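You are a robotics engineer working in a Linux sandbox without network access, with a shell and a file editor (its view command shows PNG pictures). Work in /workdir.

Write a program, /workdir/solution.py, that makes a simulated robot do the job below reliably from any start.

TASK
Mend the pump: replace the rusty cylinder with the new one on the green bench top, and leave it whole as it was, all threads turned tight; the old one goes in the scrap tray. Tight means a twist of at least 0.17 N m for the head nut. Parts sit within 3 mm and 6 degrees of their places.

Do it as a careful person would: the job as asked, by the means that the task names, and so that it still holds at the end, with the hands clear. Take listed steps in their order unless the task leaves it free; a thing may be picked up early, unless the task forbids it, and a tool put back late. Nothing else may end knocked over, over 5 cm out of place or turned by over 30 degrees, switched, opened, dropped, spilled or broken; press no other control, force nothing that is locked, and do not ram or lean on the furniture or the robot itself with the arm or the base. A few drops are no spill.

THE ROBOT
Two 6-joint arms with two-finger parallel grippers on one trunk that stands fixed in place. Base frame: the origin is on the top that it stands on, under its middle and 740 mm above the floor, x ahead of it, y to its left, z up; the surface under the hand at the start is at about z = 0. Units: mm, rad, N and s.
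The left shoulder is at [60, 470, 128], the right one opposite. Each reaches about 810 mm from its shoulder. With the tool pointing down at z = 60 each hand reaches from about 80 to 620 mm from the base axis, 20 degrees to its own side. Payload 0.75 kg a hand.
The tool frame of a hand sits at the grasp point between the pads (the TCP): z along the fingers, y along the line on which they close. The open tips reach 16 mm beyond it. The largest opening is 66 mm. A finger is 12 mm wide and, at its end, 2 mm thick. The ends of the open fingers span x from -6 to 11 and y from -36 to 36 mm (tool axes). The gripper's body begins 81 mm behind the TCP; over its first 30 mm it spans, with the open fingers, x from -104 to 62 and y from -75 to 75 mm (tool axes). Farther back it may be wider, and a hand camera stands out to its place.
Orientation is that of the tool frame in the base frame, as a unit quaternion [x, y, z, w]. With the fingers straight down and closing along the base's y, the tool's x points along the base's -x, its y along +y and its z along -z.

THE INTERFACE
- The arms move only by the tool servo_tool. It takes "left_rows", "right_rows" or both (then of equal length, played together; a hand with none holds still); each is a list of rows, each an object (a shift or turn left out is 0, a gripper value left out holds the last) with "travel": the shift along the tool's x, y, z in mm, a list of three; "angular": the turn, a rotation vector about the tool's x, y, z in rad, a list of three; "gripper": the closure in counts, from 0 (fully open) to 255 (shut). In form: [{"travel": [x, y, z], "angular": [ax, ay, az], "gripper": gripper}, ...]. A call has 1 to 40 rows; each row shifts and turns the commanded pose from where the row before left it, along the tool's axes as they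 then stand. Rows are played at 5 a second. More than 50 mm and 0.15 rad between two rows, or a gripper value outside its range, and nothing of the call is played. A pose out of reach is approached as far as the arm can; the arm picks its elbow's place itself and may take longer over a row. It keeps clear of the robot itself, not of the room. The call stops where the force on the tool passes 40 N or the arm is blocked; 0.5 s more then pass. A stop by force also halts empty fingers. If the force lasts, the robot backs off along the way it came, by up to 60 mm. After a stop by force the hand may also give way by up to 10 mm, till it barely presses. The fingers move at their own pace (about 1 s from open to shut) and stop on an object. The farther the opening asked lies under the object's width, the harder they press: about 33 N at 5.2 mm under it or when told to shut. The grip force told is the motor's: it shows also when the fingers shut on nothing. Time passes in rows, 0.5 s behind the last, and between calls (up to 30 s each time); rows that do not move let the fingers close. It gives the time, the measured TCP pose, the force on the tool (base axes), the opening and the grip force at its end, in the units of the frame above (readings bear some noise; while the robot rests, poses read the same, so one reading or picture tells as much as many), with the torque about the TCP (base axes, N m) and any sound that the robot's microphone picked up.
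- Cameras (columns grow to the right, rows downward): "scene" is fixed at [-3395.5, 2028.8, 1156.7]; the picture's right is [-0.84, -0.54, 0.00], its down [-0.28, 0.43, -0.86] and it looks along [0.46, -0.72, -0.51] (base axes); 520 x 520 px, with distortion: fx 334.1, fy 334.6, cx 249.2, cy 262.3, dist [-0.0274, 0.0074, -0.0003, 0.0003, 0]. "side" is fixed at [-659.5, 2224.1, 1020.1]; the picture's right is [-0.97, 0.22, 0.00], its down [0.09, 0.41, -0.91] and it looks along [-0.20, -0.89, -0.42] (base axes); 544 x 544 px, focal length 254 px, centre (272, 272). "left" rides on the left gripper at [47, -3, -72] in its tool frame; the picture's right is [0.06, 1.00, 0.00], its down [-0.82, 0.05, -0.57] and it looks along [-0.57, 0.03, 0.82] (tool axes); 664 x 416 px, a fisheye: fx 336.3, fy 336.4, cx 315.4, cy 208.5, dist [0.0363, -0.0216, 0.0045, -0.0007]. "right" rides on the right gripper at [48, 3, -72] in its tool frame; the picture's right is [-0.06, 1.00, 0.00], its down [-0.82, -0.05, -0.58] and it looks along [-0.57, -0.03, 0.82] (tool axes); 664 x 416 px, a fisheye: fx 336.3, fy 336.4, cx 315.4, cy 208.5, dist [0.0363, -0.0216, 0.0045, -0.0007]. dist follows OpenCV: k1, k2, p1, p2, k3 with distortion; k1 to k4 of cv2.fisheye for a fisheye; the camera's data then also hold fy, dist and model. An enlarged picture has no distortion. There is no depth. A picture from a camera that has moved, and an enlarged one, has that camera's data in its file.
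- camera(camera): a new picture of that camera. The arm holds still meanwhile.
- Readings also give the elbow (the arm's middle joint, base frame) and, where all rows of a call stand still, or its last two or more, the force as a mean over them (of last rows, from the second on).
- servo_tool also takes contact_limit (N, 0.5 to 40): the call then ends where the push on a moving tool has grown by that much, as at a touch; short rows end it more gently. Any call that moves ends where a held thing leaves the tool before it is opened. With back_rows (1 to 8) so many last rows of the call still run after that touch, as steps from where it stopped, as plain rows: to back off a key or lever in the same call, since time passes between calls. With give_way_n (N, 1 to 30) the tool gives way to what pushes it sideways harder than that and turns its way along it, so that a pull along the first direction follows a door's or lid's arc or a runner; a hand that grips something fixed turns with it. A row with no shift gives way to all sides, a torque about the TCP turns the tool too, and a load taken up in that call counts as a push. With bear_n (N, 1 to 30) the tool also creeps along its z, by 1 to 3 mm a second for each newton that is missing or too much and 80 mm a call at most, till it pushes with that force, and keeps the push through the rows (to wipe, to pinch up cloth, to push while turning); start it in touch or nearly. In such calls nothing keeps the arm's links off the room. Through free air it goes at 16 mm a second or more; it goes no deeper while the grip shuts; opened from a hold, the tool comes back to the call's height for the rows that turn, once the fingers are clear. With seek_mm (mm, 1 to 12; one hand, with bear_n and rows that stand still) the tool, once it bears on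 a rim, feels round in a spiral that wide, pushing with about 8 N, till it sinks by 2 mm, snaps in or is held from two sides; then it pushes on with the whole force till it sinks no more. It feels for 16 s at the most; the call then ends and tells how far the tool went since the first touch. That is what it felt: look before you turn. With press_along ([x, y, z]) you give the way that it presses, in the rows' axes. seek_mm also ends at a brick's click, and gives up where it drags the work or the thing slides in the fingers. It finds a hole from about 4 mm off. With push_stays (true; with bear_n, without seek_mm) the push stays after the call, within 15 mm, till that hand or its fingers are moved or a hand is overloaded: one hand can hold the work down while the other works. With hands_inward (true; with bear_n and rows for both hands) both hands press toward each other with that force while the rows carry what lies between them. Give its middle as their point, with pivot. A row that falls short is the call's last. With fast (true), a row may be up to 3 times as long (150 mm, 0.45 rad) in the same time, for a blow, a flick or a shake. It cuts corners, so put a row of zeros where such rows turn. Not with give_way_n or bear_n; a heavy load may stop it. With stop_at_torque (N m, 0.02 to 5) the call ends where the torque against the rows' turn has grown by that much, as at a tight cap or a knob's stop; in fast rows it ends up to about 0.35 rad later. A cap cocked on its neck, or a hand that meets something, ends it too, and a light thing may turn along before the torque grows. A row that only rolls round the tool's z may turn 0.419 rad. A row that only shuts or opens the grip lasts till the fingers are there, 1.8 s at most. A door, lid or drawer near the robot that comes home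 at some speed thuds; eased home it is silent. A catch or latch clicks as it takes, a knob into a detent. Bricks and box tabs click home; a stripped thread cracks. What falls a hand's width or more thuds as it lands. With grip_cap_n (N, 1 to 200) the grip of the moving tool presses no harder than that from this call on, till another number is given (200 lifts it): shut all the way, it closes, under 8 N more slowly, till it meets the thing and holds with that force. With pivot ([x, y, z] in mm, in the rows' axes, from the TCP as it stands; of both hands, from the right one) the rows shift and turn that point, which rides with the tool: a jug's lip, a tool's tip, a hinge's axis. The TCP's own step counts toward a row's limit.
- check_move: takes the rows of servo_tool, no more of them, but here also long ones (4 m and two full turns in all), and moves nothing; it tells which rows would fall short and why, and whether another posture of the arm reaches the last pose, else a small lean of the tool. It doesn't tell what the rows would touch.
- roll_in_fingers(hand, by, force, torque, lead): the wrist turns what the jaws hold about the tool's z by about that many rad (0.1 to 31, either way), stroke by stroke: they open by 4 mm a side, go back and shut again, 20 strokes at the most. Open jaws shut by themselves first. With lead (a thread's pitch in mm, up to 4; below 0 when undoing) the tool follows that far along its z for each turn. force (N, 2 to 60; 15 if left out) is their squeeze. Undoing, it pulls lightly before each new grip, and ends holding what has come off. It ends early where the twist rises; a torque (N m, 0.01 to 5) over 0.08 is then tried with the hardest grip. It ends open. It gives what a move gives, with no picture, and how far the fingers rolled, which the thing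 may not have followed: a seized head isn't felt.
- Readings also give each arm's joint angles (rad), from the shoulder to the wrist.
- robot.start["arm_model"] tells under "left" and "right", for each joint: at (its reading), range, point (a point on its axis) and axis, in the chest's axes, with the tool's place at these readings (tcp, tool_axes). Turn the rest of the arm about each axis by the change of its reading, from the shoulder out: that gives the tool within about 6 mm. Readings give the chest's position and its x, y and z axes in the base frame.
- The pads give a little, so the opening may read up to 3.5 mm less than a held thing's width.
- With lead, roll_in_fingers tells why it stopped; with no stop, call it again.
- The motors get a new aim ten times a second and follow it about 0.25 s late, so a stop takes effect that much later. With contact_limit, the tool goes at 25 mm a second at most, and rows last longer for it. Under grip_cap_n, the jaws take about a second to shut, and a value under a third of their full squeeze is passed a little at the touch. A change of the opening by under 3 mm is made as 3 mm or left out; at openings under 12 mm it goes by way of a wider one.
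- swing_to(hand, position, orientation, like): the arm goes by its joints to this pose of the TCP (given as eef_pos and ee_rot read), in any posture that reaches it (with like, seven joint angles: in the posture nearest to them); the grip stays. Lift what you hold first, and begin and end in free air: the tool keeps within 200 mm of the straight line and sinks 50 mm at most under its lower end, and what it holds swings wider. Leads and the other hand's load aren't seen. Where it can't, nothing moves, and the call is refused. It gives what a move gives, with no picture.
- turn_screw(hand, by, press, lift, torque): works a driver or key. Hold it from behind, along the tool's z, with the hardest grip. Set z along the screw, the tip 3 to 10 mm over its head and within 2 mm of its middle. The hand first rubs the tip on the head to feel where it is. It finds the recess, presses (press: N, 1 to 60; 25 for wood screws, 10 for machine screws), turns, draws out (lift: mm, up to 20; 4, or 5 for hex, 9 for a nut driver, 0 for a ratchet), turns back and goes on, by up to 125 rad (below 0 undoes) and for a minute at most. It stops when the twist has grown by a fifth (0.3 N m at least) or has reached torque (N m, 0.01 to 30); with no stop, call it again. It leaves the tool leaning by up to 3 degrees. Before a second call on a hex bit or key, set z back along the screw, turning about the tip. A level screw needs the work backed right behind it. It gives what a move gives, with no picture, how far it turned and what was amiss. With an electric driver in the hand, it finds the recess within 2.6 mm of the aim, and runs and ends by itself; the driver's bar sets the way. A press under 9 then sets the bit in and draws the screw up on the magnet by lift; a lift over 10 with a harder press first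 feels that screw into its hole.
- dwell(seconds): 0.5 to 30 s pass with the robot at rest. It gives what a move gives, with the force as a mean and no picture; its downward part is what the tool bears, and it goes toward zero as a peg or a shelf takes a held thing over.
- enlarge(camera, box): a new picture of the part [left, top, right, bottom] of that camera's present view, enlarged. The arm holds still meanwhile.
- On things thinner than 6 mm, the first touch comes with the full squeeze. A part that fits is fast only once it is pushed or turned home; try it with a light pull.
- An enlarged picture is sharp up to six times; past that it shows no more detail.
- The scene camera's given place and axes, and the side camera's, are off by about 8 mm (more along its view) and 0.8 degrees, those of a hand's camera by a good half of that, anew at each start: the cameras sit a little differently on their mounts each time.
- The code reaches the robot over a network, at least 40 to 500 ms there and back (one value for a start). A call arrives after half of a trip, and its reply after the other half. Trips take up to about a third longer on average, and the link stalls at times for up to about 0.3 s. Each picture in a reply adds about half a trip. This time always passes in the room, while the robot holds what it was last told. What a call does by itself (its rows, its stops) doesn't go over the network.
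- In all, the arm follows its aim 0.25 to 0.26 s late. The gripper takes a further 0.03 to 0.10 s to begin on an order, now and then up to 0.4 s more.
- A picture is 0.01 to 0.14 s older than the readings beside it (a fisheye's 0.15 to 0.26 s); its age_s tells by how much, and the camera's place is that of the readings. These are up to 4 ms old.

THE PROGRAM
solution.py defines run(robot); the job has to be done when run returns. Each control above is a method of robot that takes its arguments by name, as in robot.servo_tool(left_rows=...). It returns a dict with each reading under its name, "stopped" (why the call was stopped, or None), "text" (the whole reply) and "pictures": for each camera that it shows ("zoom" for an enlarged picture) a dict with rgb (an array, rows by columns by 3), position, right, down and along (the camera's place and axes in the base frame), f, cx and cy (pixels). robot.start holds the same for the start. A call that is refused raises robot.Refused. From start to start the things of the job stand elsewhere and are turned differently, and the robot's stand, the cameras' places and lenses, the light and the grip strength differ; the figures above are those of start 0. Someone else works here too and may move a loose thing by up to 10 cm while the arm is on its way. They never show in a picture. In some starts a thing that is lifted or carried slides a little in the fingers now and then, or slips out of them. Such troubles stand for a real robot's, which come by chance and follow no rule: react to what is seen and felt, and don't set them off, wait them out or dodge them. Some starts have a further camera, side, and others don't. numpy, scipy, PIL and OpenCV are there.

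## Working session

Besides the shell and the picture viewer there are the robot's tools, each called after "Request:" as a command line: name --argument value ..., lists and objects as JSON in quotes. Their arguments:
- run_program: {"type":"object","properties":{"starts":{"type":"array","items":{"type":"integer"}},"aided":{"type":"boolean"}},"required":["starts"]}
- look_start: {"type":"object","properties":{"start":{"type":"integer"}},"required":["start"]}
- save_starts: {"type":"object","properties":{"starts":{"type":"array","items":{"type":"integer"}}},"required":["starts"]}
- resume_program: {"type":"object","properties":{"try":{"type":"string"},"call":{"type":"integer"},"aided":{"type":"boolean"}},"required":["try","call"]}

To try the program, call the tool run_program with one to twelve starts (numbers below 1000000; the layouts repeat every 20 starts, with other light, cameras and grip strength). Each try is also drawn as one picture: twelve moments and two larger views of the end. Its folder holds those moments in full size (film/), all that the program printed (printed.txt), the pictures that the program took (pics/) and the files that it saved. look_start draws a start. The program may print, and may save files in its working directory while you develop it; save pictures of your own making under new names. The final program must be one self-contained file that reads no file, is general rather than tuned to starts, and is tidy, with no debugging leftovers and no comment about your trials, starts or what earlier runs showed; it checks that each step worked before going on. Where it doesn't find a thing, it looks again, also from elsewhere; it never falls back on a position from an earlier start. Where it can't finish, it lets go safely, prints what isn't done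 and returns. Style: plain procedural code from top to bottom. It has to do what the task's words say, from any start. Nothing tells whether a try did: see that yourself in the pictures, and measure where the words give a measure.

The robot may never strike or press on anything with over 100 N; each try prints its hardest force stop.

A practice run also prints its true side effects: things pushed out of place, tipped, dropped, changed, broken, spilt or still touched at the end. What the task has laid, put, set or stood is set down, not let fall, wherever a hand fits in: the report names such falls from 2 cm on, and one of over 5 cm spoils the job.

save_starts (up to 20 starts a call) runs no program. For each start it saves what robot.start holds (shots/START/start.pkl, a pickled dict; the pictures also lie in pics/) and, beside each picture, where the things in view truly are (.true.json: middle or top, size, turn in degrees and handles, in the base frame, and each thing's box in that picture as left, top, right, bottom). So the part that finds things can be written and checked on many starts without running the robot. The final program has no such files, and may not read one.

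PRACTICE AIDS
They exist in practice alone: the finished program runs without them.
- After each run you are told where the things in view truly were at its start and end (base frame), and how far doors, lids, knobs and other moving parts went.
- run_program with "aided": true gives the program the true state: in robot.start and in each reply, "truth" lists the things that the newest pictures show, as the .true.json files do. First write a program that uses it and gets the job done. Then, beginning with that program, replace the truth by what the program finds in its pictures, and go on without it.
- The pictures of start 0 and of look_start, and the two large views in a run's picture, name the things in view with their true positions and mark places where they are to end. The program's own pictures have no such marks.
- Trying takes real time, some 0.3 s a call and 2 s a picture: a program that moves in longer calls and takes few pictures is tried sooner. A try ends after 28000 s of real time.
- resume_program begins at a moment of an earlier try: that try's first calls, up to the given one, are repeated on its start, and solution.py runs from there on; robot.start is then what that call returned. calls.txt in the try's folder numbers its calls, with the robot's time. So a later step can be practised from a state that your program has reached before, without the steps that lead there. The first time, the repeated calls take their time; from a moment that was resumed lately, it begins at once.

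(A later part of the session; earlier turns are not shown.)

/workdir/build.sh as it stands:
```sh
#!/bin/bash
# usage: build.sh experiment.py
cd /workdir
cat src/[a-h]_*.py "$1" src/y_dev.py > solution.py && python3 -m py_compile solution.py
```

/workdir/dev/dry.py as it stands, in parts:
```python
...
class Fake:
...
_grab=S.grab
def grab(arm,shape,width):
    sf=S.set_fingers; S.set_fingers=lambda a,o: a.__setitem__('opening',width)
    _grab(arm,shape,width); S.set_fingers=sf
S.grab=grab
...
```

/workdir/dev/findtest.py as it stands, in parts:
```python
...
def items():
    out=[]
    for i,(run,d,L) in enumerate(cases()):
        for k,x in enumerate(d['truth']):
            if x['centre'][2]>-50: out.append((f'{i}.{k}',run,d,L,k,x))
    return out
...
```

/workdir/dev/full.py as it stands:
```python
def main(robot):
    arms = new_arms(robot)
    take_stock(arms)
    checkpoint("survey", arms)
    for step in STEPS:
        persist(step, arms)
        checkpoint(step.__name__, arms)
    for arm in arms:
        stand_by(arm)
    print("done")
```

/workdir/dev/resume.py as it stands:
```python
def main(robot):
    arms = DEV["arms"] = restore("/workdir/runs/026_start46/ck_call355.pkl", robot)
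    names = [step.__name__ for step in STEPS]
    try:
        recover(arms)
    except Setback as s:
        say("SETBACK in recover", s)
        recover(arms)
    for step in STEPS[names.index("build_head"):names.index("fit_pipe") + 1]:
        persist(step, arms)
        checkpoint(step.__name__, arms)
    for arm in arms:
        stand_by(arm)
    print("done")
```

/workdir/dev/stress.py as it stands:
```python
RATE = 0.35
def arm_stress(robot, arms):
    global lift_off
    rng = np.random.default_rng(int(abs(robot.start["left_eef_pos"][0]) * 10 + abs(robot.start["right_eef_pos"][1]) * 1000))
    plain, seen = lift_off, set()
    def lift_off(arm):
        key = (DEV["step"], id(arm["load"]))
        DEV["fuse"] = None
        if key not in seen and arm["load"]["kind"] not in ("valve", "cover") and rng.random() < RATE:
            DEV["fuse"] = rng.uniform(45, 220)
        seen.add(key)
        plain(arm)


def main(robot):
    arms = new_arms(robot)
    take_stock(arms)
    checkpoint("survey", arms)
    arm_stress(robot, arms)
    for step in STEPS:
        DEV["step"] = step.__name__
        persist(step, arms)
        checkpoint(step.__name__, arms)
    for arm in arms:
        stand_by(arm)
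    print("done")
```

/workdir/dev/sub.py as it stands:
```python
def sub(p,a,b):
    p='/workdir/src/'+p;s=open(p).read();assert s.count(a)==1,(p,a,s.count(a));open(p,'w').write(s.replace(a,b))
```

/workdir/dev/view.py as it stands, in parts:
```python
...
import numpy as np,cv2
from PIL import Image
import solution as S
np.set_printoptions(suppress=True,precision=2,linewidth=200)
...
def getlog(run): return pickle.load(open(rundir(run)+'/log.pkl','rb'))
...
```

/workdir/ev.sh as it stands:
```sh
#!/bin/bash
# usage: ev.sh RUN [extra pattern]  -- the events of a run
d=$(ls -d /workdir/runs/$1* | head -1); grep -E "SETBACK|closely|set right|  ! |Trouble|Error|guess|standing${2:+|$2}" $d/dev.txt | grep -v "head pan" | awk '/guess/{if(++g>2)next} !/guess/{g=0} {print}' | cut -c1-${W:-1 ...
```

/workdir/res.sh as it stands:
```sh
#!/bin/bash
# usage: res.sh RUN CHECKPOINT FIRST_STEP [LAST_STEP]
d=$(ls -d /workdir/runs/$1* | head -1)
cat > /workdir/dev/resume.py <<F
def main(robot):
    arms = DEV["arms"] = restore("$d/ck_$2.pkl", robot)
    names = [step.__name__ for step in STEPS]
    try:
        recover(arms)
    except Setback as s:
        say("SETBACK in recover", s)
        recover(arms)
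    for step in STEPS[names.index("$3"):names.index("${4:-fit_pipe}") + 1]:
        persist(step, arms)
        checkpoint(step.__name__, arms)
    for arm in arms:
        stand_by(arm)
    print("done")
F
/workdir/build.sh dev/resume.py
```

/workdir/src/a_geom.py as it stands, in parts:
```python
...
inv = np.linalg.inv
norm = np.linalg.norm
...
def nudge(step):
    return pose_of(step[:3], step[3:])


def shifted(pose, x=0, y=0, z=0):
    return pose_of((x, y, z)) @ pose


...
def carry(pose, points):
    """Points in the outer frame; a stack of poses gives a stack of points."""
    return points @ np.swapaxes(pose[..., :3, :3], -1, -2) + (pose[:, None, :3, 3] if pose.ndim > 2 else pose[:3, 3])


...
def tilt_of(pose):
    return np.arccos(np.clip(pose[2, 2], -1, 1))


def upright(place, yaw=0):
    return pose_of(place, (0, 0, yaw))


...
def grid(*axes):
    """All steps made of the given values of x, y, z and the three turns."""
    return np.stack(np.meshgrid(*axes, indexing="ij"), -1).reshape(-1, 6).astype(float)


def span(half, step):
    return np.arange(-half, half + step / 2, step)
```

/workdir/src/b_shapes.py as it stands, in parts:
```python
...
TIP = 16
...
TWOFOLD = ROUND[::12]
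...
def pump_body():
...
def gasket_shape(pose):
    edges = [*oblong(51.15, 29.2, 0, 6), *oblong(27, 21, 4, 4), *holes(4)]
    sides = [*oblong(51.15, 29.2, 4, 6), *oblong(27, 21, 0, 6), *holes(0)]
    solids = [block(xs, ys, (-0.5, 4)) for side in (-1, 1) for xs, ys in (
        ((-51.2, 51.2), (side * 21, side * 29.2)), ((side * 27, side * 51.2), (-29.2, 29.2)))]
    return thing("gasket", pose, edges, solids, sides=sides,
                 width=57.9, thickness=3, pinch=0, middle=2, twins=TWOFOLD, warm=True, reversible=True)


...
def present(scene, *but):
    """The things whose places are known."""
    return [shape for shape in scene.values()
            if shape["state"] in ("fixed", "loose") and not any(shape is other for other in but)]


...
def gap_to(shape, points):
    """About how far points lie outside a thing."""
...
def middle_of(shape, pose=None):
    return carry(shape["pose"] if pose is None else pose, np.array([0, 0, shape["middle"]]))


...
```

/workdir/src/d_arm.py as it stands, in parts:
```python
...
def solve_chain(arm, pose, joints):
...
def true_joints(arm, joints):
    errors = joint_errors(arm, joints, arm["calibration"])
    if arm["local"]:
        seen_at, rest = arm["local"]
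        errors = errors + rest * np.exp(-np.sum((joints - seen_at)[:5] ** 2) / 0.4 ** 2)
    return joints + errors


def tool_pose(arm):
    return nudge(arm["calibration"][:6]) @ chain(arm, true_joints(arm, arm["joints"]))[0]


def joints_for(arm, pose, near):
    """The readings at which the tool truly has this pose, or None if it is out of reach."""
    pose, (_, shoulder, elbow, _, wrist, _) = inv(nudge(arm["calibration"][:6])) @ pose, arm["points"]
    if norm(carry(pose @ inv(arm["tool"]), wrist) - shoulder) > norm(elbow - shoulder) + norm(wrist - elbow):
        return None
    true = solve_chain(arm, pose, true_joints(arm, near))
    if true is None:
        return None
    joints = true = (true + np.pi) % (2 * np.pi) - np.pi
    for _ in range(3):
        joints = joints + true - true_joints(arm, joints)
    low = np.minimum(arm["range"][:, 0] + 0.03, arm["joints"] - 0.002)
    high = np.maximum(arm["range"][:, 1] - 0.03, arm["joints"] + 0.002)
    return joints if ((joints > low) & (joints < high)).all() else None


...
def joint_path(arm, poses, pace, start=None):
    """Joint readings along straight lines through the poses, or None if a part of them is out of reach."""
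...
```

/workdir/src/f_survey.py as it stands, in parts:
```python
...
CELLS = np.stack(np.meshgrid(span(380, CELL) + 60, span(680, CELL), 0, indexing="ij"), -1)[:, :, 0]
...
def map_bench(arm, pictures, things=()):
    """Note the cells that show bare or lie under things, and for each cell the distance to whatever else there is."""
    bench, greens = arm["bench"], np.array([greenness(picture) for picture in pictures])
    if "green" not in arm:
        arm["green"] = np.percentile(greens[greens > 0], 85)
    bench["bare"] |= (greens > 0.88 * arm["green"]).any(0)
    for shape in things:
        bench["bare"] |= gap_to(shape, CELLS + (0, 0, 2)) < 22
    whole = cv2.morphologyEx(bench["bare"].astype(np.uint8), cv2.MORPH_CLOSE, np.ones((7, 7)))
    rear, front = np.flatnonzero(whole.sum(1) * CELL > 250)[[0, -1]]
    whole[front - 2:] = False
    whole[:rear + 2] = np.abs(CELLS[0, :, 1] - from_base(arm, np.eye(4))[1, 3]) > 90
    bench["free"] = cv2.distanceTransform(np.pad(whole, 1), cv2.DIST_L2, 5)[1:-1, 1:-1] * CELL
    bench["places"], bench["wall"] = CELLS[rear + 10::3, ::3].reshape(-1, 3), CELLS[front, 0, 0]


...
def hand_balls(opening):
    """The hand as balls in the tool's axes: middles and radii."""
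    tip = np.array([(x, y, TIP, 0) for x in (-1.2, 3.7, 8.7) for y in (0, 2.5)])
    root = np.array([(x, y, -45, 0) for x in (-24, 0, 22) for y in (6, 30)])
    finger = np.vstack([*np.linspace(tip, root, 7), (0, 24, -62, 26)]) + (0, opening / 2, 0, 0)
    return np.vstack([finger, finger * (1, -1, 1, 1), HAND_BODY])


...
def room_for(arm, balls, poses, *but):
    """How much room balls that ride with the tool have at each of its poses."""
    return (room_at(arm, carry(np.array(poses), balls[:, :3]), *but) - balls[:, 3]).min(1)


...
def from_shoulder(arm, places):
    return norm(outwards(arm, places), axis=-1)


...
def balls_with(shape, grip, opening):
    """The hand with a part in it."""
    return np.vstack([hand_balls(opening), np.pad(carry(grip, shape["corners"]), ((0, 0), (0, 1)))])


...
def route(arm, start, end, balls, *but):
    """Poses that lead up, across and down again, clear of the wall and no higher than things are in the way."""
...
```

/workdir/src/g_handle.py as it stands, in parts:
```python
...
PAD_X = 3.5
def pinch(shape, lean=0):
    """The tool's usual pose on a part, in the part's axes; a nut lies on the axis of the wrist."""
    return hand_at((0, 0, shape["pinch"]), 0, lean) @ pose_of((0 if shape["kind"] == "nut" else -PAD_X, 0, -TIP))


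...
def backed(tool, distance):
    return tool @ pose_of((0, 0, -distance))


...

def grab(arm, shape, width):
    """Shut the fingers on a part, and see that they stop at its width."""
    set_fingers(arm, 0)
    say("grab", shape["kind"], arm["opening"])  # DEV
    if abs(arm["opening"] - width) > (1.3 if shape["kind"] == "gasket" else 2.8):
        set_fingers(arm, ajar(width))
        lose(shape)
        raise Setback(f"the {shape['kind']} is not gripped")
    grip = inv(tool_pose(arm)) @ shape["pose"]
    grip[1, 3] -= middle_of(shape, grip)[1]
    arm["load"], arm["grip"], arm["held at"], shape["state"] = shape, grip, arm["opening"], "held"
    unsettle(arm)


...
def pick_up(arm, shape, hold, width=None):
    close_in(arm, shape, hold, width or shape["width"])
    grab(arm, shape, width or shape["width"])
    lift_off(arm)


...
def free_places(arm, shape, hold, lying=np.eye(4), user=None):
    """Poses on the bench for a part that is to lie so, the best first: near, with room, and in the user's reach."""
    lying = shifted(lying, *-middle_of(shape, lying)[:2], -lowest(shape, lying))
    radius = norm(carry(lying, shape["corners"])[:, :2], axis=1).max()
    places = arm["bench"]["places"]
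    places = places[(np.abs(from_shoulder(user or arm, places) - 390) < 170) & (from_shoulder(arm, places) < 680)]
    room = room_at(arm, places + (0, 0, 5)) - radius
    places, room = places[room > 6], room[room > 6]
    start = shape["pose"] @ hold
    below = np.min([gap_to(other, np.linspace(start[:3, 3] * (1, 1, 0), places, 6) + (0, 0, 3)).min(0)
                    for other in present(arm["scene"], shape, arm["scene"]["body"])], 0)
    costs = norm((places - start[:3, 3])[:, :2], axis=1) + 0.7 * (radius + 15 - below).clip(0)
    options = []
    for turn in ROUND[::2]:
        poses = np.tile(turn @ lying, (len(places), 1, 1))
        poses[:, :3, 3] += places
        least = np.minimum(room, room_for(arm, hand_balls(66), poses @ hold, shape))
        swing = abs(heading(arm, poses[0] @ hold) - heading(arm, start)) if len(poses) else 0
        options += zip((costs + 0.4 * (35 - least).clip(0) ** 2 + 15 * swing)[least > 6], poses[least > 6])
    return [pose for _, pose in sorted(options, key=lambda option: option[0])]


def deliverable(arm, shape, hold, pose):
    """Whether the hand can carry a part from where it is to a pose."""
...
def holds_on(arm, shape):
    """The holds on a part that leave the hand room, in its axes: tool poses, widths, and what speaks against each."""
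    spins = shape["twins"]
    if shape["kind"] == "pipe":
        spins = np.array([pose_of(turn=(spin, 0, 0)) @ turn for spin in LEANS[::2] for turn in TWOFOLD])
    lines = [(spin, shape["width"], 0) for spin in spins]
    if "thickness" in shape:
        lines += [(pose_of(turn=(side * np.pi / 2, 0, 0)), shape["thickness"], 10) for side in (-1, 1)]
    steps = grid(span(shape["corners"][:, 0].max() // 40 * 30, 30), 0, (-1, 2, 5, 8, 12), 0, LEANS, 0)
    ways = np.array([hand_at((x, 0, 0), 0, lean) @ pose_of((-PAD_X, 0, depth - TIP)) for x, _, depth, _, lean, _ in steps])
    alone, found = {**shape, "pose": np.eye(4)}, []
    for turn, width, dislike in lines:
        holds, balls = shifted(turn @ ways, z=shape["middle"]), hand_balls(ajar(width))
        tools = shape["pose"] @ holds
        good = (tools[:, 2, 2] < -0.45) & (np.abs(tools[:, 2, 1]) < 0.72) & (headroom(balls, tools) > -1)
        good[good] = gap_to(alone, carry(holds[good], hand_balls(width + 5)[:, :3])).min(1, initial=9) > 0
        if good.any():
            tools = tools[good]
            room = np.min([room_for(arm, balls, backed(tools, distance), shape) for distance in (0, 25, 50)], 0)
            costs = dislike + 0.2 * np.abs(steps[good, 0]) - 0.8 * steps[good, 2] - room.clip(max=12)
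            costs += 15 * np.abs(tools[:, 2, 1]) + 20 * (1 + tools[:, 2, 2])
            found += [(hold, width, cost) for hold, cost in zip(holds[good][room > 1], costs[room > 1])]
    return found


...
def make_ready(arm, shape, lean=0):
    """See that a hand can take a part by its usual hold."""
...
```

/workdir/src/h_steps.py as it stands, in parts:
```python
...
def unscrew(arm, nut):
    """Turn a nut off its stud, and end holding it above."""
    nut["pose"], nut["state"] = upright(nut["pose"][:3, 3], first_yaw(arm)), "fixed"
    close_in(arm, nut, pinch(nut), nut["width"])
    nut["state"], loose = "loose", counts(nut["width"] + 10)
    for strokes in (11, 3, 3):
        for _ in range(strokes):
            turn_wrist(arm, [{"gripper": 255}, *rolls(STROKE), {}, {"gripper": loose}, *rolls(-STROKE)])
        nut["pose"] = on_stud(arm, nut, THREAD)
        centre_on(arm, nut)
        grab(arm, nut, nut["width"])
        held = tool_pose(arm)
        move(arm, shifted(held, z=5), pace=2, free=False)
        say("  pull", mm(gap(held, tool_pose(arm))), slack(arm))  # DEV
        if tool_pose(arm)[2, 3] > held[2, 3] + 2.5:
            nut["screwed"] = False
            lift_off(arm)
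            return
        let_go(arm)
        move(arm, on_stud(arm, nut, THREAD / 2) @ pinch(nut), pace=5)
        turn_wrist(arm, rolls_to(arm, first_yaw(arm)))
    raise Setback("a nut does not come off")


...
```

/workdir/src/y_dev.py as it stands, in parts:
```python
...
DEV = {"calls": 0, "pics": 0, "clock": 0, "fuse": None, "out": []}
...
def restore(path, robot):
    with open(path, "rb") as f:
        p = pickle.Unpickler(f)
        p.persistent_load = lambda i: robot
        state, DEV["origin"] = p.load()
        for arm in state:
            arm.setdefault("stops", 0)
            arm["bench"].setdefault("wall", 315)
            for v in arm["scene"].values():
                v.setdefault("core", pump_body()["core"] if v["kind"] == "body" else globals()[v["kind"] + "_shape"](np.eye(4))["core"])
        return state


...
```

```bash
cd /workdir/dev && export OMP_NUM_THREADS=1 && python3 - <<'E'
from sub import sub
sub('b_shapes.py','''width=57.9, thickness=3, pinch=0,''','''width=57.9, thickness=3, ends=(39.1, 23.8), pinch=0,''')
sub('g_handle.py','''    steps = grid(span(shape["corners"]''','''    if "ends" in shape:
        at, width = shape["ends"]
        lines += [(turn @ upright((at, 0, 0), side * np.pi / 2), width, 8) for turn in TWOFOLD for side in (-1, 1)]
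    steps = grid(span(shape["corners"]''')
sub('g_handle.py','''        good[good] = gap_to(alone, carry(holds[good], hand_balls(width + 5)[:, :3])).min(1, initial=9) > 0
''','''        good &= gap_to(alone, carry(holds, np.array([(PAD_X, 0, TIP - 2)])))[:, 0] < width / 2
        good[good] = gap_to(alone, carry(holds[good], hand_balls(width + 5)[:, :3])).min(1, initial=9) > 0
''') if 0 else None
sub('g_handle.py','''def grab(arm, shape, width):''','''def grab(arm, shape, hold, width):''')
sub('g_handle.py','''    grip[1, 3] -= middle_of(shape, grip)[1]
''','''    grip[1, 3] -= (grip @ hold @ (PAD_X, 0, TIP, 1))[1]
''')
sub('g_handle.py','''    grab(arm, shape, width or shape["width"])''','''    grab(arm, shape, hold, width or shape["width"])''')
sub('h_steps.py','''grab(arm, nut, nut["width"])''','''grab(arm, nut, pinch(nut), nut["width"])''')
sub('g_handle.py','''    costs = norm((places - start[:3, 3])[:, :2], axis=1) + 0.7 * (radius + 15 - below).clip(0)
''','''    costs = norm((places - start[:3, 3])[:, :2], axis=1) + 0.7 * (radius + 15 - below).clip(0)
    costs += (arm["bench"]["edge"] + 170 - places[:, 0]).clip(0)
''')
sub('f_survey.py','''    bench["places"], bench["wall"] = CELLS[rear + 10::3, ::3].reshape(-1, 3), CELLS[front, 0, 0]''','''    bench["places"] = CELLS[rear + 10::3, ::3].reshape(-1, 3)
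    bench["edge"], bench["wall"] = CELLS[[rear, front], 0, 0]''')
s=open('../src/y_dev.py').read()
s=s.replace('''            arm["bench"].setdefault("wall", 315)
''','''            arm.setdefault("bench", {}).setdefault("wall", 315)
            arm["bench"].setdefault("edge", -215)
''').replace('''                v.setdefault("core", pump_body()["core"] if v["kind"] == "body" else globals()[v["kind"] + "_shape"](np.eye(4))["core"])
''','''                for k, x in (pump_body() if v["kind"] == "body" else globals()[v["kind"] + "_shape"](np.eye(4))).items():
                    v.setdefault(k, x)
''').replace('arm["scene"].values():\n                for','arm.get("scene", {}).values():\n                for')
open('../src/y_dev.py','w').write(s)
s=open('dry.py').read().replace('def grab(arm,shape,width)','def grab(arm,shape,hold,width)').replace('_grab(arm,shape,width)','_grab(arm,shape,hold,width)');open('dry.py','w').write(s)
E
cd .. && ./build.sh dev/full.py && cd dev && ls /tmp/poses*.pkl && cat poses.py && (timeout 570 python3 dryfix.py 0 > /tmp/d0.txt 2>&1 & timeout 570 python3 dryfix.py 1 > /tmp/d1.txt 2>&1; wait); cat /tmp/d0.txt /tmp/d1.txt | grep -v "^   " | cut -c1-110 | paste - -
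```

```text
/tmp/poses0.pkl
/tmp/poses1.pkl
from findtest import *
out={}
for name,run,d,L,k,x in items()[int(sys.argv[1])::2]:
    shape=MK[KIND[x['name']]](d['shape']['seat']);shape['state']='lost'
    ids=d.get(f'near{k}',d.get('near0')) or d['far']
    P,scene=pics(run,ids,L)
    if x['name'].startswith('rusty'): shape['warm']=True
    f=S.pick_out(P,scene,shape,S.resting_poses(scene,shape,x['centre']+(0,0,0),8))
    if f and S.norm(centre(shape,f[0]['pose'])-x['centre'])<4: out[name]=(run,shape['kind'],f[0]['pose'],scene)
pickle.dump(out,open(f'/tmp/poses{sys.argv[1]}.pkl','wb'))
0.0 pipe [128   0   5] 2s ok 	2.0 nut [149 101  15] 0s ok
1.0 nut [-110  265   15] 0s ok	3.1 cover [  0  95 173] 0s ok
5.0 nut [-194  152   15] 2s ok 	7.1 cover [  0  96 174] 0s ok
10.0 nut [-36 259   6] 4s ok 	14.0 nut [115 140  13] 2s ok 
17.0 nut [  5 205   5] 4s ok 	19.0 pipe [139   8   5] 2s ok 
22.0 gasket [164  98   2] 0s ok	23.0 plate [247 192   4] 1s ok 
24.0 cylinder [120 264  29] 0s ok	28.0 cylinder [  0  96 126] 0s ok
30.0 plate [129 109  16] 1s ok 	31.0 gasket [ 71 273   2] 0s ok
32.0 cylinder [219 252  28] 1s ok 	34.0 plate [ 78 175   9] 1s ok 
35.1 cover [163 294  15] 0s ok	37.0 cylinder [  24 -277   25] 33s ok 
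38.1 valve [ 32 235  11] 0s ok	39.1 cover [ -8 295  17] 3s ok 
41.0 plate [139 163   4] 0s ok	42.0 gasket [146 323  20] 1s ok 
43.0 cylinder [135 223  30] 2s ok 	
```

```bash
cd /workdir/dev && export OMP_NUM_THREADS=1 && python3 - <<'E'
from sub import sub
sub('d_arm.py','''def joints_for(arm, pose, near):
    """The readings at which the tool truly has this pose, or None if it is out of reach."""
    pose, (_, shoulder, elbow, _, wrist, _) = inv(nudge(arm["calibration"][:6])) @ pose, arm["points"]
    if norm(carry(pose @ inv(arm["tool"]), wrist) - shoulder) > norm(elbow - shoulder) + norm(wrist - elbow):
        return None
    true = solve_chain(arm, pose, true_joints(arm, near))
''','''def spare_reach(arm, poses):
    """How much farther than for these poses of the tool the wrist could get from the shoulder."""
    _, shoulder, elbow, _, wrist, _ = arm["points"]
    wrists = carry(inv(nudge(arm["calibration"][:6])) @ poses @ inv(arm["tool"]), wrist[None])[..., 0, :]
    return norm(elbow - shoulder) + norm(wrist - elbow) - norm(wrists - shoulder, axis=-1)


def joints_for(arm, pose, near):
    """The readings at which the tool truly has this pose, or None if it is out of reach."""
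    if spare_reach(arm, pose) < 0:
        return None
    true = solve_chain(arm, inv(nudge(arm["calibration"][:6])) @ pose, true_joints(arm, near))
''')
sub('g_handle.py','''    places = places[(np.abs(from_shoulder(user or arm, places) - 390) < 170) & (from_shoulder(arm, places) < 680)]
''','''    places = places[np.abs(from_shoulder(user or arm, places) - 390) < 170]
''')
sub('g_handle.py','''        least = np.minimum(room, room_for(arm, hand_balls(66), poses @ hold, shape))
''','''        spare = spare_reach(arm, shifted(poses @ hold, z=50))
        least = np.min([room, spare, room_for(arm, hand_balls(66), poses @ hold, shape)], 0)
''')
E
cd .. && ./build.sh dev/full.py && cd dev && cat > t45e.py <<'E'
from findtest import *
import dry,collections
L=getlog('030_start45');arms=S.restore('/workdir/runs/026_start45/ck_call171.pkl',dry.Fake());sc=arms[0]['scene'];a,b=arms
d=[d for d in L if 'scene' in d][-1]
for k in (('cover',1),('gasket',1)): sc[k].update(pose=d['scene'][k]['pose'],state='loose',tumbled=k[0]=='gasket')
c=sc['cover',1];S.confirm=lambda *a:None
fd=S.first_deliverable
def spy(arm,shape,hold,poses):
    why=collections.Counter()
    for pose in poses[:100]:
        start,end=S.backed(shape['pose']@hold,30),pose@hold
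        if S.joints_for(arm,end,arm['zero']) is None: why['end']+=1;continue
        way=S.route(arm,start,S.shifted(end,z=35),S.balls_with(shape,S.inv(hold),66),shape)
        bad=[i for i,p in enumerate(way) if S.joints_for(arm,p,arm['zero']) is None]
        if bad: why[f'way h{way[0][2,3]:.0f} {"late" if bad[0]>len(way)/2 else "early"}']+=1;continue
        why['ok' if S.deliverable(arm,shape,hold,pose) else 'other']+=1
    r=fd(arm,shape,hold,poses)
    print(arm['name'],len(poses),round(np.degrees(S.tilt_of(poses[0]@hold))-180) if poses else '',dict(why));return r
S.first_deliverable=spy
t=time.time()
try: S.make_ready(a,c)
except S.Trouble as e: print(e)
print(time.time()-t,[l for l in S.DEV['out'] if 'set right' in l])
E
python3 t45e.py | uniq | cut -c1-250
```

```text
right 0  {}
right 5 -7 {'other': 4, 'way h290 late': 1}
right 2 0 {'way h290 late': 2}
right 4 -15 {'other': 4}
right 0  {}
right 2 0 {'way h290 late': 2}
right 4 -7 {'other': 4}
right 11 -15 {'other': 11}
right 10 -15 {'other': 10}
right 5 -23 {'other': 4, 'end': 1}
right 4 -15 {'other': 4}
right 6 -23 {'other': 5, 'end': 1}
right 9 -22 {'other': 9}
right 8 -22 {'other': 8}
right 15 -30 {'other': 15}
right 16 -30 {'other': 16}
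right 14 -30 {'other': 10, 'end': 3, 'way h290 early': 1}
right 15 -30 {'other': 6, 'way h290 early': 5, 'end': 4}
right 20 -37 {'other': 20}
right 19 -37 {'other': 19}
right 17 -38 {'other': 7, 'way h290 early': 7, 'end': 3}
right 18 -38 {'other': 6, 'way h290 early': 9, 'end': 3}
right 19 -45 {'other': 5, 'way h290 early': 12, 'end': 2}
right 9 -45 {'other': 9}
right 21 -45 {'other': 20, 'ok': 1}
248.0623607635498 ['[0 p0] set right cover right width 55.5 pick -37.0 set -45.0 tilt 0.0 to 8.0 [220. 132.   3.] fails 24.0']
```

```bash
cd /workdir/dev && export OMP_NUM_THREADS=1 && python3 - <<'E'
s=open('t45e.py').read()
s=s.replace("        why['ok' if S.deliverable(arm,shape,hold,pose) else 'other']+=1\n","""        full=[*S.route(arm,S.tool_pose(arm),start,S.hand_balls(66)),*way,end,S.backed(end,70),end];n=len(full)-len(way)-3
        k=next((k for k in range(1,len(full)+1,1) if k in(n,n+len(way)//2,n+len(way)-1,n+len(way),len(full)-2,len(full)-1) and S.joint_path(arm,full[:k],45) is None),None)
        if k: why[f'path h{way[1][2,3]:.0f} '+{n:'approach',n+len(way)//2:'half',n+len(way)-1:'across',n+len(way):'down',len(full)-2:'end',len(full)-1:'back'}[k]]+=1
        else: why['ok' if S.deliverable(arm,shape,hold,pose) else 'forearm']+=1
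""").replace("poses[:100]","poses[:8]").replace("    r=fd(arm,shape,hold,poses)\n","    r=None\n")
s+='''
im=np.dstack([(a['bench']['free']>0)*120]*3).astype(np.uint8)
for v in S.present(sc): im[S.gap_to(v,S.CELLS+(0,0,4))<1]=(255,200,0)
Image.fromarray(cv2.resize(im[::-1,::-1],None,fx=3,fy=3,interpolation=0)).save('/workdir/v/a.png')
'''
open('t45e.py','w').write('from PIL import Image\n'+s)
E
python3 t45e.py | uniq | cut -c1-150 | awk 'NR%2'
```

```text
right 0  {}
right 2 0 {'way h290 late': 2}
right 0  {}
right 4 -7 {'forearm': 4}
right 10 -15 {'forearm': 8}
right 4 -15 {'forearm': 4}
right 9 -22 {'forearm': 8}
right 15 -30 {'forearm': 8}
right 14 -30 {'forearm': 8}
right 20 -37 {'forearm': 8}
right 17 -38 {'forearm': 7, 'way h290 early': 1}
right 19 -45 {'forearm': 4, 'way h290 early': 4}
right 21 -45 {'forearm': 8}
right 11 -52 {'forearm': 8}
right 4 -60 {'forearm': 4}
right 2 -67 {'forearm': 1, 'path h290 end': 1}
208.64563846588135 []
```

View /workdir/v/a.png

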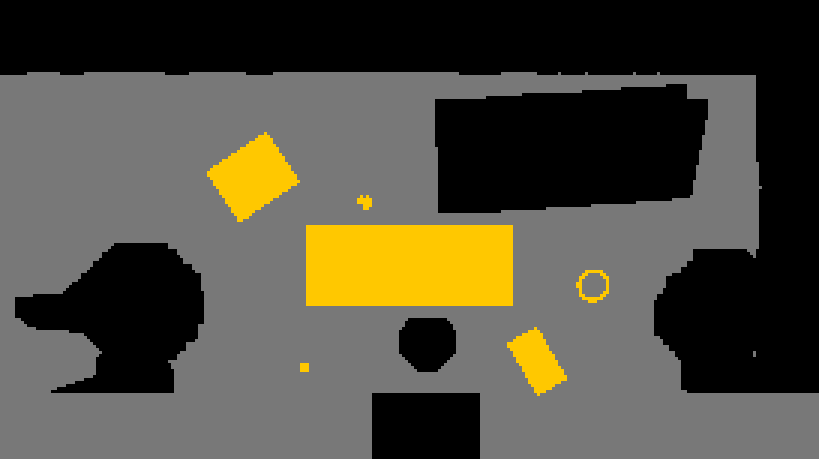

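```bash
cd /workdir && ./res.sh 026_start46 call355 build_head
```

```text
(no output)
```

Request:
resume_program --try "026_start46" --call 355 --aided true

```text
start 46: the program ran to its end; ended at 1994 s after 606 calls; force stops 0; side effects: none; picture: runs/032_start46/film.png
truly, at the start (base frame, mm): cylinder middle [211.0, -227.0, 25.0], turned 131.0 degrees; head gasket middle [175.0, 125.0, 160.0], turned -90.0 degrees; head cover middle [175.0, 125.0, 176.0], turned -90.0 degrees; cylinder middle [175.0, -65.0, 125.0], turned -90.0 degrees; valve plate middle [175.0, -65.0, 154.0], turned -90.0 degrees; head gasket middle [175.0, -65.0, 160.0], turned -90.0 degrees; head cover middle [175.0, -65.0, 175.0], turned -90.0 degrees; copper pipe middle [175.0, 30.0, 203.0], turned -90.0 degrees; head nut middle [136.0, 125.0, 194.0], turned -90.0 degrees; head nut middle [214.0, 125.0, 194.0], turned -90.0 degrees; head nut middle [136.0, -65.0, 194.0], turned -90.0 degrees; head nut middle [214.0, -65.0, 194.0], turned -90.0 degrees; rusty cylinder middle [175.0, 125.0, 125.0], turned -90.0 degrees; pump scrap top [355.0, 140.0, 4.0], turned 113.0 degrees; leaflet middle [370.0, -303.0, 133.0], turned -92.0 degrees; scrap tray middle [355.0, 140.0, 13.0], turned 113.0 degrees
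truly, at the end (base frame, mm): cylinder middle [175.0, 126.0, 125.0], turned 137.0 degrees; valve plate middle [175.0, 125.0, 154.0], turned -90.0 degrees; head gasket middle [176.0, 124.0, 160.0], turned -90.0 degrees; head cover middle [176.0, 125.0, 175.0], turned -90.0 degrees; cylinder middle [175.0, -65.0, 125.0], turned -90.0 degrees; valve plate middle [175.0, -65.0, 154.0], turned -90.0 degrees; head gasket middle [175.0, -65.0, 160.0], turned -90.0 degrees; head cover middle [175.0, -65.0, 175.0], turned -90.0 degrees; copper pipe middle [175.0, 29.0, 203.0], turned -90.0 degrees; head nut middle [136.0, 125.0, 194.0], turned -19.0 degrees; head nut middle [214.0, 125.0, 194.0], turned -121.0 degrees; head nut middle [136.0, -65.0, 194.0], turned -90.0 degrees; head nut middle [214.0, -65.0, 194.0], turned -90.0 degrees; rusty cylinder middle [356.0, 139.0, 29.0], turned -90.0 degrees; pump scrap top [356.0, 140.0, 4.0], turned 113.0 degrees; leaflet middle [370.0, -303.0, 133.0], turned -92.0 degrees
Setback: the valve is not where it was.
Setback: the gasket does not sit right.
Setback: the nut is not where it was.
done
```

```bash
cd /workdir && W=150 ./ev.sh 032_start46 | grep -v "guess\|closely" | head -30; ./build.sh dev/stress.py
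```

```text
[27 p7] set right plate left width 55.5 pick -15.0 set -15.0 tilt 0.0 to 0.0 [ 80. 565.   0.] fails 0.0
[79 p19] set right valve left width 17.5 pick -54.0 set -45.0 tilt 176.0 to 82.0 [175. 229.   8.] fails 0.0
[106 p24] set right valve left width 17.5 pick -14.0 set -52.0 tilt 82.0 to 15.0 [215. 223.  -2.] fails 0.0
[127 p29] SETBACK build_head the valve is not where it was
[182 p43] set right gasket left width 23.8 pick -17.0 set -8.0 tilt 10.0 to 0.0 [140. -50.   0.] fails 0.0
[204 p48] set right gasket left width 23.8 pick -7.0 set -8.0 tilt 0.0 to 0.0 [170. 250.   0.] fails 0.0
[253 p60] SETBACK build_head the gasket does not sit right
[407 p89] SETBACK fit_nuts the nut is not where it was
[432 p96] set right nut left width 22.6 pick -44.0 set -45.0 tilt 89.0 to 0.0 [ 80. 265.   0.] fails 0.0
```

Request:
run_program --starts '[87,88,89,50]' --aided true

```text
start 87: the program ran to its end; ended at 898 s after 394 calls; force stops 0; side effects: pump rusty is still touched; picture: runs/033_start87/film.png
truly, at the start (base frame, mm): cylinder middle [120.0, -334.0, 25.0], turned -121.0 degrees; valve plate middle [125.0, 75.0, 154.0], turned -90.0 degrees; head gasket middle [125.0, 75.0, 160.0], turned -90.0 degrees; head cover middle [125.0, 75.0, 176.0], turned -90.0 degrees; cylinder middle [125.0, -115.0, 125.0], turned -90.0 degrees; valve plate middle [125.0, -115.0, 154.0], turned -90.0 degrees; head gasket middle [125.0, -115.0, 160.0], turned -90.0 degrees; head cover middle [125.0, -115.0, 175.0], turned -90.0 degrees; copper pipe middle [125.0, -20.0, 203.0], turned -90.0 degrees; head nut middle [86.0, 75.0, 194.0], turned -90.0 degrees; head nut middle [164.0, 75.0, 194.0], turned -90.0 degrees; head nut middle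 [86.0, -115.0, 194.0], turned -90.0 degrees; head nut middle [164.0, -115.0, 194.0], turned -90.0 degrees; rusty cylinder middle [125.0, 75.0, 125.0], turned -90.0 degrees; pump scrap top [178.0, 286.0, 4.0], turned -94.0 degrees; leaflet middle [324.0, -361.0, 133.0], turned -91.0 degrees
truly, at the end (base frame, mm): cylinder middle [120.0, -334.0, 25.0], turned -121.0 degrees; valve plate middle [30.0, 245.0, 4.0], turned -30.0 degrees; head gasket middle [314.0, 186.0, 2.0], turned -150.0 degrees; head cover middle [314.0, 186.0, 18.0], turned -150.0 degrees; cylinder middle [125.0, -115.0, 125.0], turned -90.0 degrees; valve plate middle [125.0, -115.0, 154.0], turned -90.0 degrees; head gasket middle [125.0, -115.0, 160.0], turned -90.0 degrees; head cover middle [125.0, -115.0, 175.0], turned -90.0 degrees; copper pipe middle [124.0, -115.0, 189.0], turned -179.0 degrees; head nut middle [284.0, 81.0, 10.0], turned 179.0 degrees; head nut middle [298.0, 20.0, 10.0], turned 151.0 degrees; head nut middle [86.0, -115.0, 194.0], turned -90.0 degrees; head nut middle [164.0, -115.0, 194.0], turned -90.0 degrees; rusty cylinder middle [227.0, 345.0, 281.0], turned 43.0 degrees; pump scrap top [183.0, 307.0, 4.0], turned -98.0 degrees; scrap tray middle [183.0, 307.0, 13.0], turned -98.0 degrees
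Setback: the cylinder slipped out of the fingers.
Setback: the tray is not where it was.
EXC Trouble('the tray is not found')

start 88: the program ran to its end; ended at 2314 s after 932 calls; force stops 0; side effects: none; picture: runs/033_start88/film.png
truly, at the start (base frame, mm): cylinder middle [206.0, -213.0, 25.0], turned 109.0 degrees; head gasket middle [175.0, 125.0, 160.0], turned -90.0 degrees; head cover middle [175.0, 125.0, 176.0], turned -90.0 degrees; cylinder middle [175.0, -65.0, 125.0], turned -90.0 degrees; valve plate middle [175.0, -65.0, 154.0], turned -90.0 degrees; head gasket middle [175.0, -65.0, 160.0], turned -90.0 degrees; head cover middle [175.0, -65.0, 175.0], turned -90.0 degrees; copper pipe middle [175.0, 30.0, 203.0], turned -90.0 degrees; head nut middle [136.0, 125.0, 194.0], turned -90.0 degrees; head nut middle [214.0, 125.0, 194.0], turned -90.0 degrees; head nut middle [214.0, -65.0, 194.0], turned -90.0 degrees; rusty cylinder middle [175.0, 125.0, 125.0], turned -90.0 degrees; pump scrap top [300.0, 250.0, 4.0], turned -70.0 degrees; scrap tray middle [300.0, 250.0, 13.0], turned -70.0 degrees; leaflet middle [400.0, -229.0, 133.0], turned -90.0 degrees
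truly, at the end (base frame, mm): head cover middle [299.0, 443.0, 50.0], turned -30.0 degrees; cylinder middle [175.0, -65.0, 125.0], turned -90.0 degrees; valve plate middle [175.0, -65.0, 154.0], turned -90.0 degrees; head gasket middle [175.0, -65.0, 160.0], turned -90.0 degrees; head cover middle [175.0, -65.0, 175.0], turned -90.0 degrees; copper pipe middle [175.0, -65.0, 189.0], turned -180.0 degrees; head nut middle [110.0, -245.0, 10.0], turned 180.0 degrees; head nut middle [136.0, -65.0, 194.0], turned -90.0 degrees; head nut middle [214.0, -65.0, 194.0], turned -90.0 degrees; rusty cylinder middle [300.0, 250.0, 29.0], turned -86.0 degrees; pump scrap top [301.0, 250.0, 4.0], turned -71.0 degrees; scrap tray middle [301.0, 250.0, 13.0], turned -71.0 degrees; leaflet middle [400.0, -229.0, 133.0], turned -90.0 degrees; collet block middle [200.0, 790.0, 9.0], turned -90.0 degrees
Setback: the nut slipped out of the fingers.
Setback: the right hand cannot reach [-161. -135.   60.].
Setback: the nut slipped out of the fingers.
Setback: the gasket slipped out of the fingers.
Setback: the plate slipped out of the fingers.
Setback: the cylinder slipped out of the fingers.
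Setback: the cylinder slipped out of the fingers.
Setback: the plate slipped out of the fingers.
Setback: the gasket slipped out of the fingers.
Setback: the gasket slipped out of the fingers.
Setback: stopped in row 11 (left hand): the arm was blocked (forearm on something outside); the commanded pose is now the measured one.
Setback: stopped in row 6 (left hand): the arm was blocked (forearm on something outside); the commanded pose is now the measured one.
Setback: stopped in row 6 (left hand): the arm was blocked; the commanded pose is now the measured one.
Setback: stopped in row 8 (left hand): the arm was blocked (forearm on something outside); the commanded pose is now the measured one.
EXC Trouble('the left arm is stopped again and again')

start 89: the program ran to its end; ended at 958 s after 386 calls; force stops 0; side effects: none; picture: runs/033_start89/film.png
truly, at the start (base frame, mm): cylinder middle [30.0, -242.0, 25.0], turned 57.0 degrees; head gasket middle [175.0, 125.0, 160.0], turned -90.0 degrees; head cover middle [175.0, 125.0, 176.0], turned -90.0 degrees; cylinder middle [175.0, -65.0, 125.0], turned -90.0 degrees; valve plate middle [175.0, -65.0, 154.0], turned -90.0 degrees; head gasket middle [175.0, -65.0, 160.0], turned -90.0 degrees; head cover middle [175.0, -65.0, 175.0], turned -90.0 degrees; copper pipe middle [175.0, 30.0, 203.0], turned -90.0 degrees; head nut middle [136.0, 125.0, 194.0], turned -90.0 degrees; head nut middle [214.0, 125.0, 194.0], turned -90.0 degrees; head nut middle [136.0, -65.0, 194.0], turned -90.0 degrees; head nut middle [214.0, -65.0, 194.0], turned -90.0 degrees; rusty cylinder middle [175.0, 125.0, 125.0], turned -90.0 degrees; pump scrap top [291.0, 281.0, 4.0], turned -70.0 degrees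; scrap tray middle [291.0, 281.0, 13.0], turned -70.0 degrees; leaflet middle [377.0, -193.0, 133.0], turned -88.0 degrees
truly, at the end (base frame, mm): cylinder middle [30.0, -242.0, 25.0], turned 57.0 degrees; valve plate middle [285.0, 444.0, 4.0], turned -90.0 degrees; outlet valve middle [286.0, 444.0, 11.0], turned -87.0 degrees; head gasket middle [19.0, 174.0, 2.0], turned -90.0 degrees; head cover middle [19.0, 174.0, 18.0], turned -90.0 degrees; cylinder middle [175.0, -65.0, 125.0], turned -90.0 degrees; valve plate middle [175.0, -65.0, 154.0], turned -90.0 degrees; head gasket middle [175.0, -65.0, 160.0], turned -90.0 degrees; head cover middle [175.0, -65.0, 175.0], turned -90.0 degrees; copper pipe middle [171.0, -66.0, 189.0], turned -180.0 degrees; head nut middle [336.0, 129.0, 10.0], turned -176.0 degrees; head nut middle [350.0, 174.0, 10.0], turned 122.0 degrees; head nut middle [136.0, -65.0, 194.0], turned -90.0 degrees; head nut middle [214.0, -65.0, 194.0], turned -90.0 degrees; rusty cylinder middle [292.0, 281.0, 29.0], turned -75.0 degrees; pump scrap top [292.0, 281.0, 4.0], turned -70.0 degrees
Setback: the pipe slipped out of the fingers.
Setback: the gasket slipped out of the fingers.
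Setback: the plate slipped out of the fingers.
Setback: the plate slipped out of the fingers.
EXC Trouble('the cylinder lies where no hand gets at it')

start 50: the program ran to its end; ended at 2176 s after 998 calls; force stops 1, the hardest at 47 N; side effects: none; picture: runs/033_start50/film.png
truly, at the start (base frame, mm): cylinder middle [96.0, -288.0, 25.0], turned 46.0 degrees; valve plate middle [125.0, 75.0, 154.0], turned -90.0 degrees; head gasket middle [125.0, 75.0, 160.0], turned -90.0 degrees; head cover middle [125.0, 75.0, 176.0], turned -90.0 degrees; cylinder middle [125.0, -115.0, 125.0], turned -90.0 degrees; valve plate middle [125.0, -115.0, 154.0], turned -90.0 degrees; head gasket middle [125.0, -115.0, 160.0], turned -90.0 degrees; head cover middle [125.0, -115.0, 175.0], turned -90.0 degrees; copper pipe middle [125.0, -20.0, 203.0], turned -90.0 degrees; head nut middle [86.0, 75.0, 194.0], turned -90.0 degrees; head nut middle [164.0, 75.0, 194.0], turned -90.0 degrees; head nut middle [86.0, -115.0, 194.0], turned -90.0 degrees; head nut middle [164.0, -115.0, 194.0], turned -90.0 degrees; rusty cylinder middle [125.0, 75.0, 125.0], turned -90.0 degrees; pump scrap top [108.0, 280.0, 4.0], turned -118.0 degrees; leaflet middle [349.0, -302.0, 133.0], turned -90.0 degrees
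truly, at the end (base frame, mm): cylinder middle [126.0, 76.0, 125.0], turned 18.0 degrees; valve plate middle [126.0, 75.0, 154.0], turned -90.0 degrees; head gasket middle [125.0, 74.0, 160.0], turned -90.0 degrees; head cover middle [125.0, 75.0, 175.0], turned -90.0 degrees; cylinder middle [125.0, -115.0, 125.0], turned -90.0 degrees; valve plate middle [125.0, -115.0, 154.0], turned -90.0 degrees; head gasket middle [125.0, -115.0, 160.0], turned -90.0 degrees; head cover middle [125.0, -115.0, 175.0], turned -90.0 degrees; copper pipe middle [125.0, -20.0, 203.0], turned 90.0 degrees; head nut middle [86.0, 75.0, 194.0], turned -36.0 degrees; head nut middle [164.0, 75.0, 194.0], turned 108.0 degrees; head nut middle [86.0, -115.0, 194.0], turned -90.0 degrees; head nut middle [164.0, -115.0, 194.0], turned -90.0 degrees; rusty cylinder middle [107.0, 279.0, 29.0], turned -90.0 degrees; pump scrap top [108.0, 280.0, 4.0], turned -118.0 degrees; leaflet middle [349.0, -303.0, 133.0], turned -90.0 degrees
Setback: the gasket slipped out of the fingers.
Setback: the cylinder slipped out of the fingers.
Setback: the gasket slipped out of the fingers.
Setback: the cover slipped out of the fingers.
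Setback: the nut slipped out of the fingers.
Setback: the pipe slipped out of the fingers.
Setback: the left hand cannot reach [181. 102.  81.].
Setback: stopped in row 8 (left hand): the force on the tool passed its limit at 47 N (the readings are from after the stop); the commanded pose is now the measured one.
done
```

```bash
cd /workdir; for r in 87 88 89 50; do echo == $r; W=135 ./ev.sh 033_start$r | grep -v "DEV DROP\|guess\|standing\|  ! servo" | sed 's/slipped out of the fingers/slip/; s/set right/SR/' | head -32; done
```

```text
== 87
[181 p44] SETBACK scrap_cylinder the cylinder slip
[203 p51] closely cylinder 3 0.78 0.35 [ 11. 228.  28.] 90
[206 p51] SR cylinder left width 54.6 pick -30.0 set -60.0 tilt 90.0 to 0.0 [185. 385.   0.] fails 0.0
[247 p60] SETBACK scrap_cylinder the tray is not where it was
[282 p71] closely tray 3 0.11 0.02 [ 30. -94.  19.] 8
[291 p74] closely tray 3 0.14 0.04 [ 49. -39.  62.] 5
[314 p81] closely tray 3 0.31 0.21 [ 57. 326.  13.] 1
[335 p88] closely tray 3 0.30 0.18 [ 57. 328.  21.] 12
[349 p92] closely tray 0 0.57 0.21 [-271.  669.   22.] 15
[358 p95] closely tray 3 0.43 0.30 [ 59. 328.   9.] 4
[382 p102] closely tray 3 0.36 0.21 [  6. -80. 152.] 3
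    raise Trouble(f"the {shape['kind']} is not found")
<run_path>.Trouble: the tray is not found
== 88
[84 p23] SETBACK strip_head the nut slip
[106 p30] closely nut 3 0.80 0.48 [ 19.  78. 197.] 65
[109 p30] SR nut right width 22.6 pick -28.0 set -52.0 tilt 65.0 to 0.0 [-175. -110.    0.] fails 0.0
[142 p35] SR nut right width 22.6 pick -45.0 set -45.0 tilt 0.0 to 0.0 [-115. -110.    0.] fails 10.0
[167 p40] SR nut right width 22.6 pick -53.0 set -52.0 tilt 0.0 to 0.0 [-175. -110.    0.] fails 2.0
[181 p43] SETBACK strip_head the right hand cannot reach [-161. -135.   60.]
[226 p50] SETBACK strip_head the nut slip
[248 p57] closely nut 3 0.86 0.43 [155.  68.  15.] 4
[261 p60] SETBACK strip_head the gasket slip
[283 p67] closely cover 3 0.54 0.17 [  0.  95. 147.] 179
[304 p74] closely cover 3 0.62 0.11 [-55.  62.  40.] 88
[313 p77] closely cover 3 0.58 0.20 [  0.  95. 147.] 179
[349 p88] closely cover 3 0.77 0.40 [ 98. 313.  16.] 180
[371 p95] closely gasket 3 0.83 0.54 [-48. 103. 147.] 60
[374 p95] SR gasket left width 57.9 pick -43.0 set -23.0 tilt 60.0 to 0.0 [-160.  220.    0.] fails 0.0
[409 p102] SETBACK strip_head the plate slip
[431 p109] closely plate 3 0.71 0.44 [  0.  95. 154.] 1
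[452 p116] closely valve 3 0.87 0.60 [  1.  95. 162.] 1
[486 p123] SETBACK scrap_cylinder the cylinder slip
[522 p134] closely cylinder 3 0.86 0.43 [  1.  95. 126.] 180
[561 p142] SETBACK fit_cylinder the cylinder slip
[583 p149] closely cylinder 3 0.50 0.29 [  25. -251.   25.] 0
[592 p152] closely cylinder 3 0.53 0.27 [ 153. -294.   35.] 93
[613 p159] closely cylinder 3 0.59 0.35 [  26. -251.   25.] 0
[671 p174] SETBACK build_head the plate slip
[693 p181] closely plate 3 0.70 0.45 [-147.   99.    4.] 0
[715 p188] closely valve 3 0.60 0.18 [  0. -95. 190.] 137
[737 p195] closely valve 3 0.48 0.30 [-135.  258.    3.] 95
[746 p198] closely valve 3 0.38 0.11 [-122.  226.    2.] 150
[767 p205] closely valve 3 0.84 0.61 [-146.   99.   11.] 1
[810 p216] SETBACK build_head the gasket slip
[832 p223] closely gasket 3 0.63 0.45 [ 36. 325.  20.] 20
== 89
[41 p17] SETBACK park_pipe the pipe slip
[66 p24] closely pipe 3 0.65 0.44 [ -0.  -1. 224.] 0
[180 p44] SETBACK strip_head the gasket slip
[202 p51] closely cover 3 0.67 0.43 [ -1.  95. 173.] 0
[236 p58] SETBACK strip_head the plate slip
[258 p65] closely plate 3 0.81 0.49 [ -0.  95. 155.] 0
[279 p72] closely valve 3 0.77 0.53 [  0.  95. 161.] 1
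[295 p74] SETBACK strip_head the plate slip
[317 p81] closely plate 3 0.85 0.53 [ -0.  95. 155.] 0
[338 p88] closely valve 3 0.81 0.57 [  0.  95. 161.] 1
    raise Trouble(f"the {shape['kind']} lies where no hand gets at it")
<run_path>.Trouble: the cylinder lies where no hand gets at it
== 50
[141 p33] SETBACK strip_head the gasket slip
[163 p40] closely cover 3 0.75 0.48 [ -1.  95. 174.] 0
[249 p59] SETBACK fit_cylinder the cylinder slip
[273 p66] closely cylinder 3 0.68 0.41 [ -31. -271.   25.] 0
[353 p85] SETBACK build_head the gasket slip
[375 p92] closely cover 3 0.85 0.52 [122. 278.  15.] 0
[390 p96] SR cover left width 55.5 pick 0.0 set 0.0 tilt 0.0 to 0.0 [170. 400.  -4.] fails 0.0
[430 p108] closely gasket 3 0.69 0.46 [122. 278.   2.] 0
[470 p117] SETBACK build_head the cover slip
[492 p124] closely cover 3 0.87 0.58 [171. 400.  11.] 0
[547 p137] SETBACK fit_nuts the nut slip
[569 p144] closely nut 3 0.84 0.44 [160. 100.  15.] 3
[795 p172] SETBACK fit_pipe the pipe slip
[820 p179] closely pipe 3 0.44 0.33 [83. -9. 42.] 117
[833 p183] closely pipe 0 0.65 0.21 [-269.  627.   35.] 91
[855 p190] closely pipe 3 0.62 0.56 [78. -1. 49.] 109
[893 p190] SR pipe left width 7.7 pick -36.0 set -8.0 tilt 109.0 to 83.0 [185. 100.  11.] fails 2.0
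[906 p193] SETBACK fit_pipe the left hand cannot reach [181. 102.  81.]
[926 p197] SR pipe left width 7.7 pick -28.0 set -43.0 tilt 81.0 to 10.0 [  0. -95. 209.] fails 0.0
[931 p199] SETBACK fit_pipe stopped in row 8 (left hand): the force on the tool passed its limit at 47 N (the readings are from after t
[936 p199] SR pipe left width 7.7 pick -21.0 set -43.0 tilt 88.0 to 25.0 [  0. -95. 209.] fails 0.0
```

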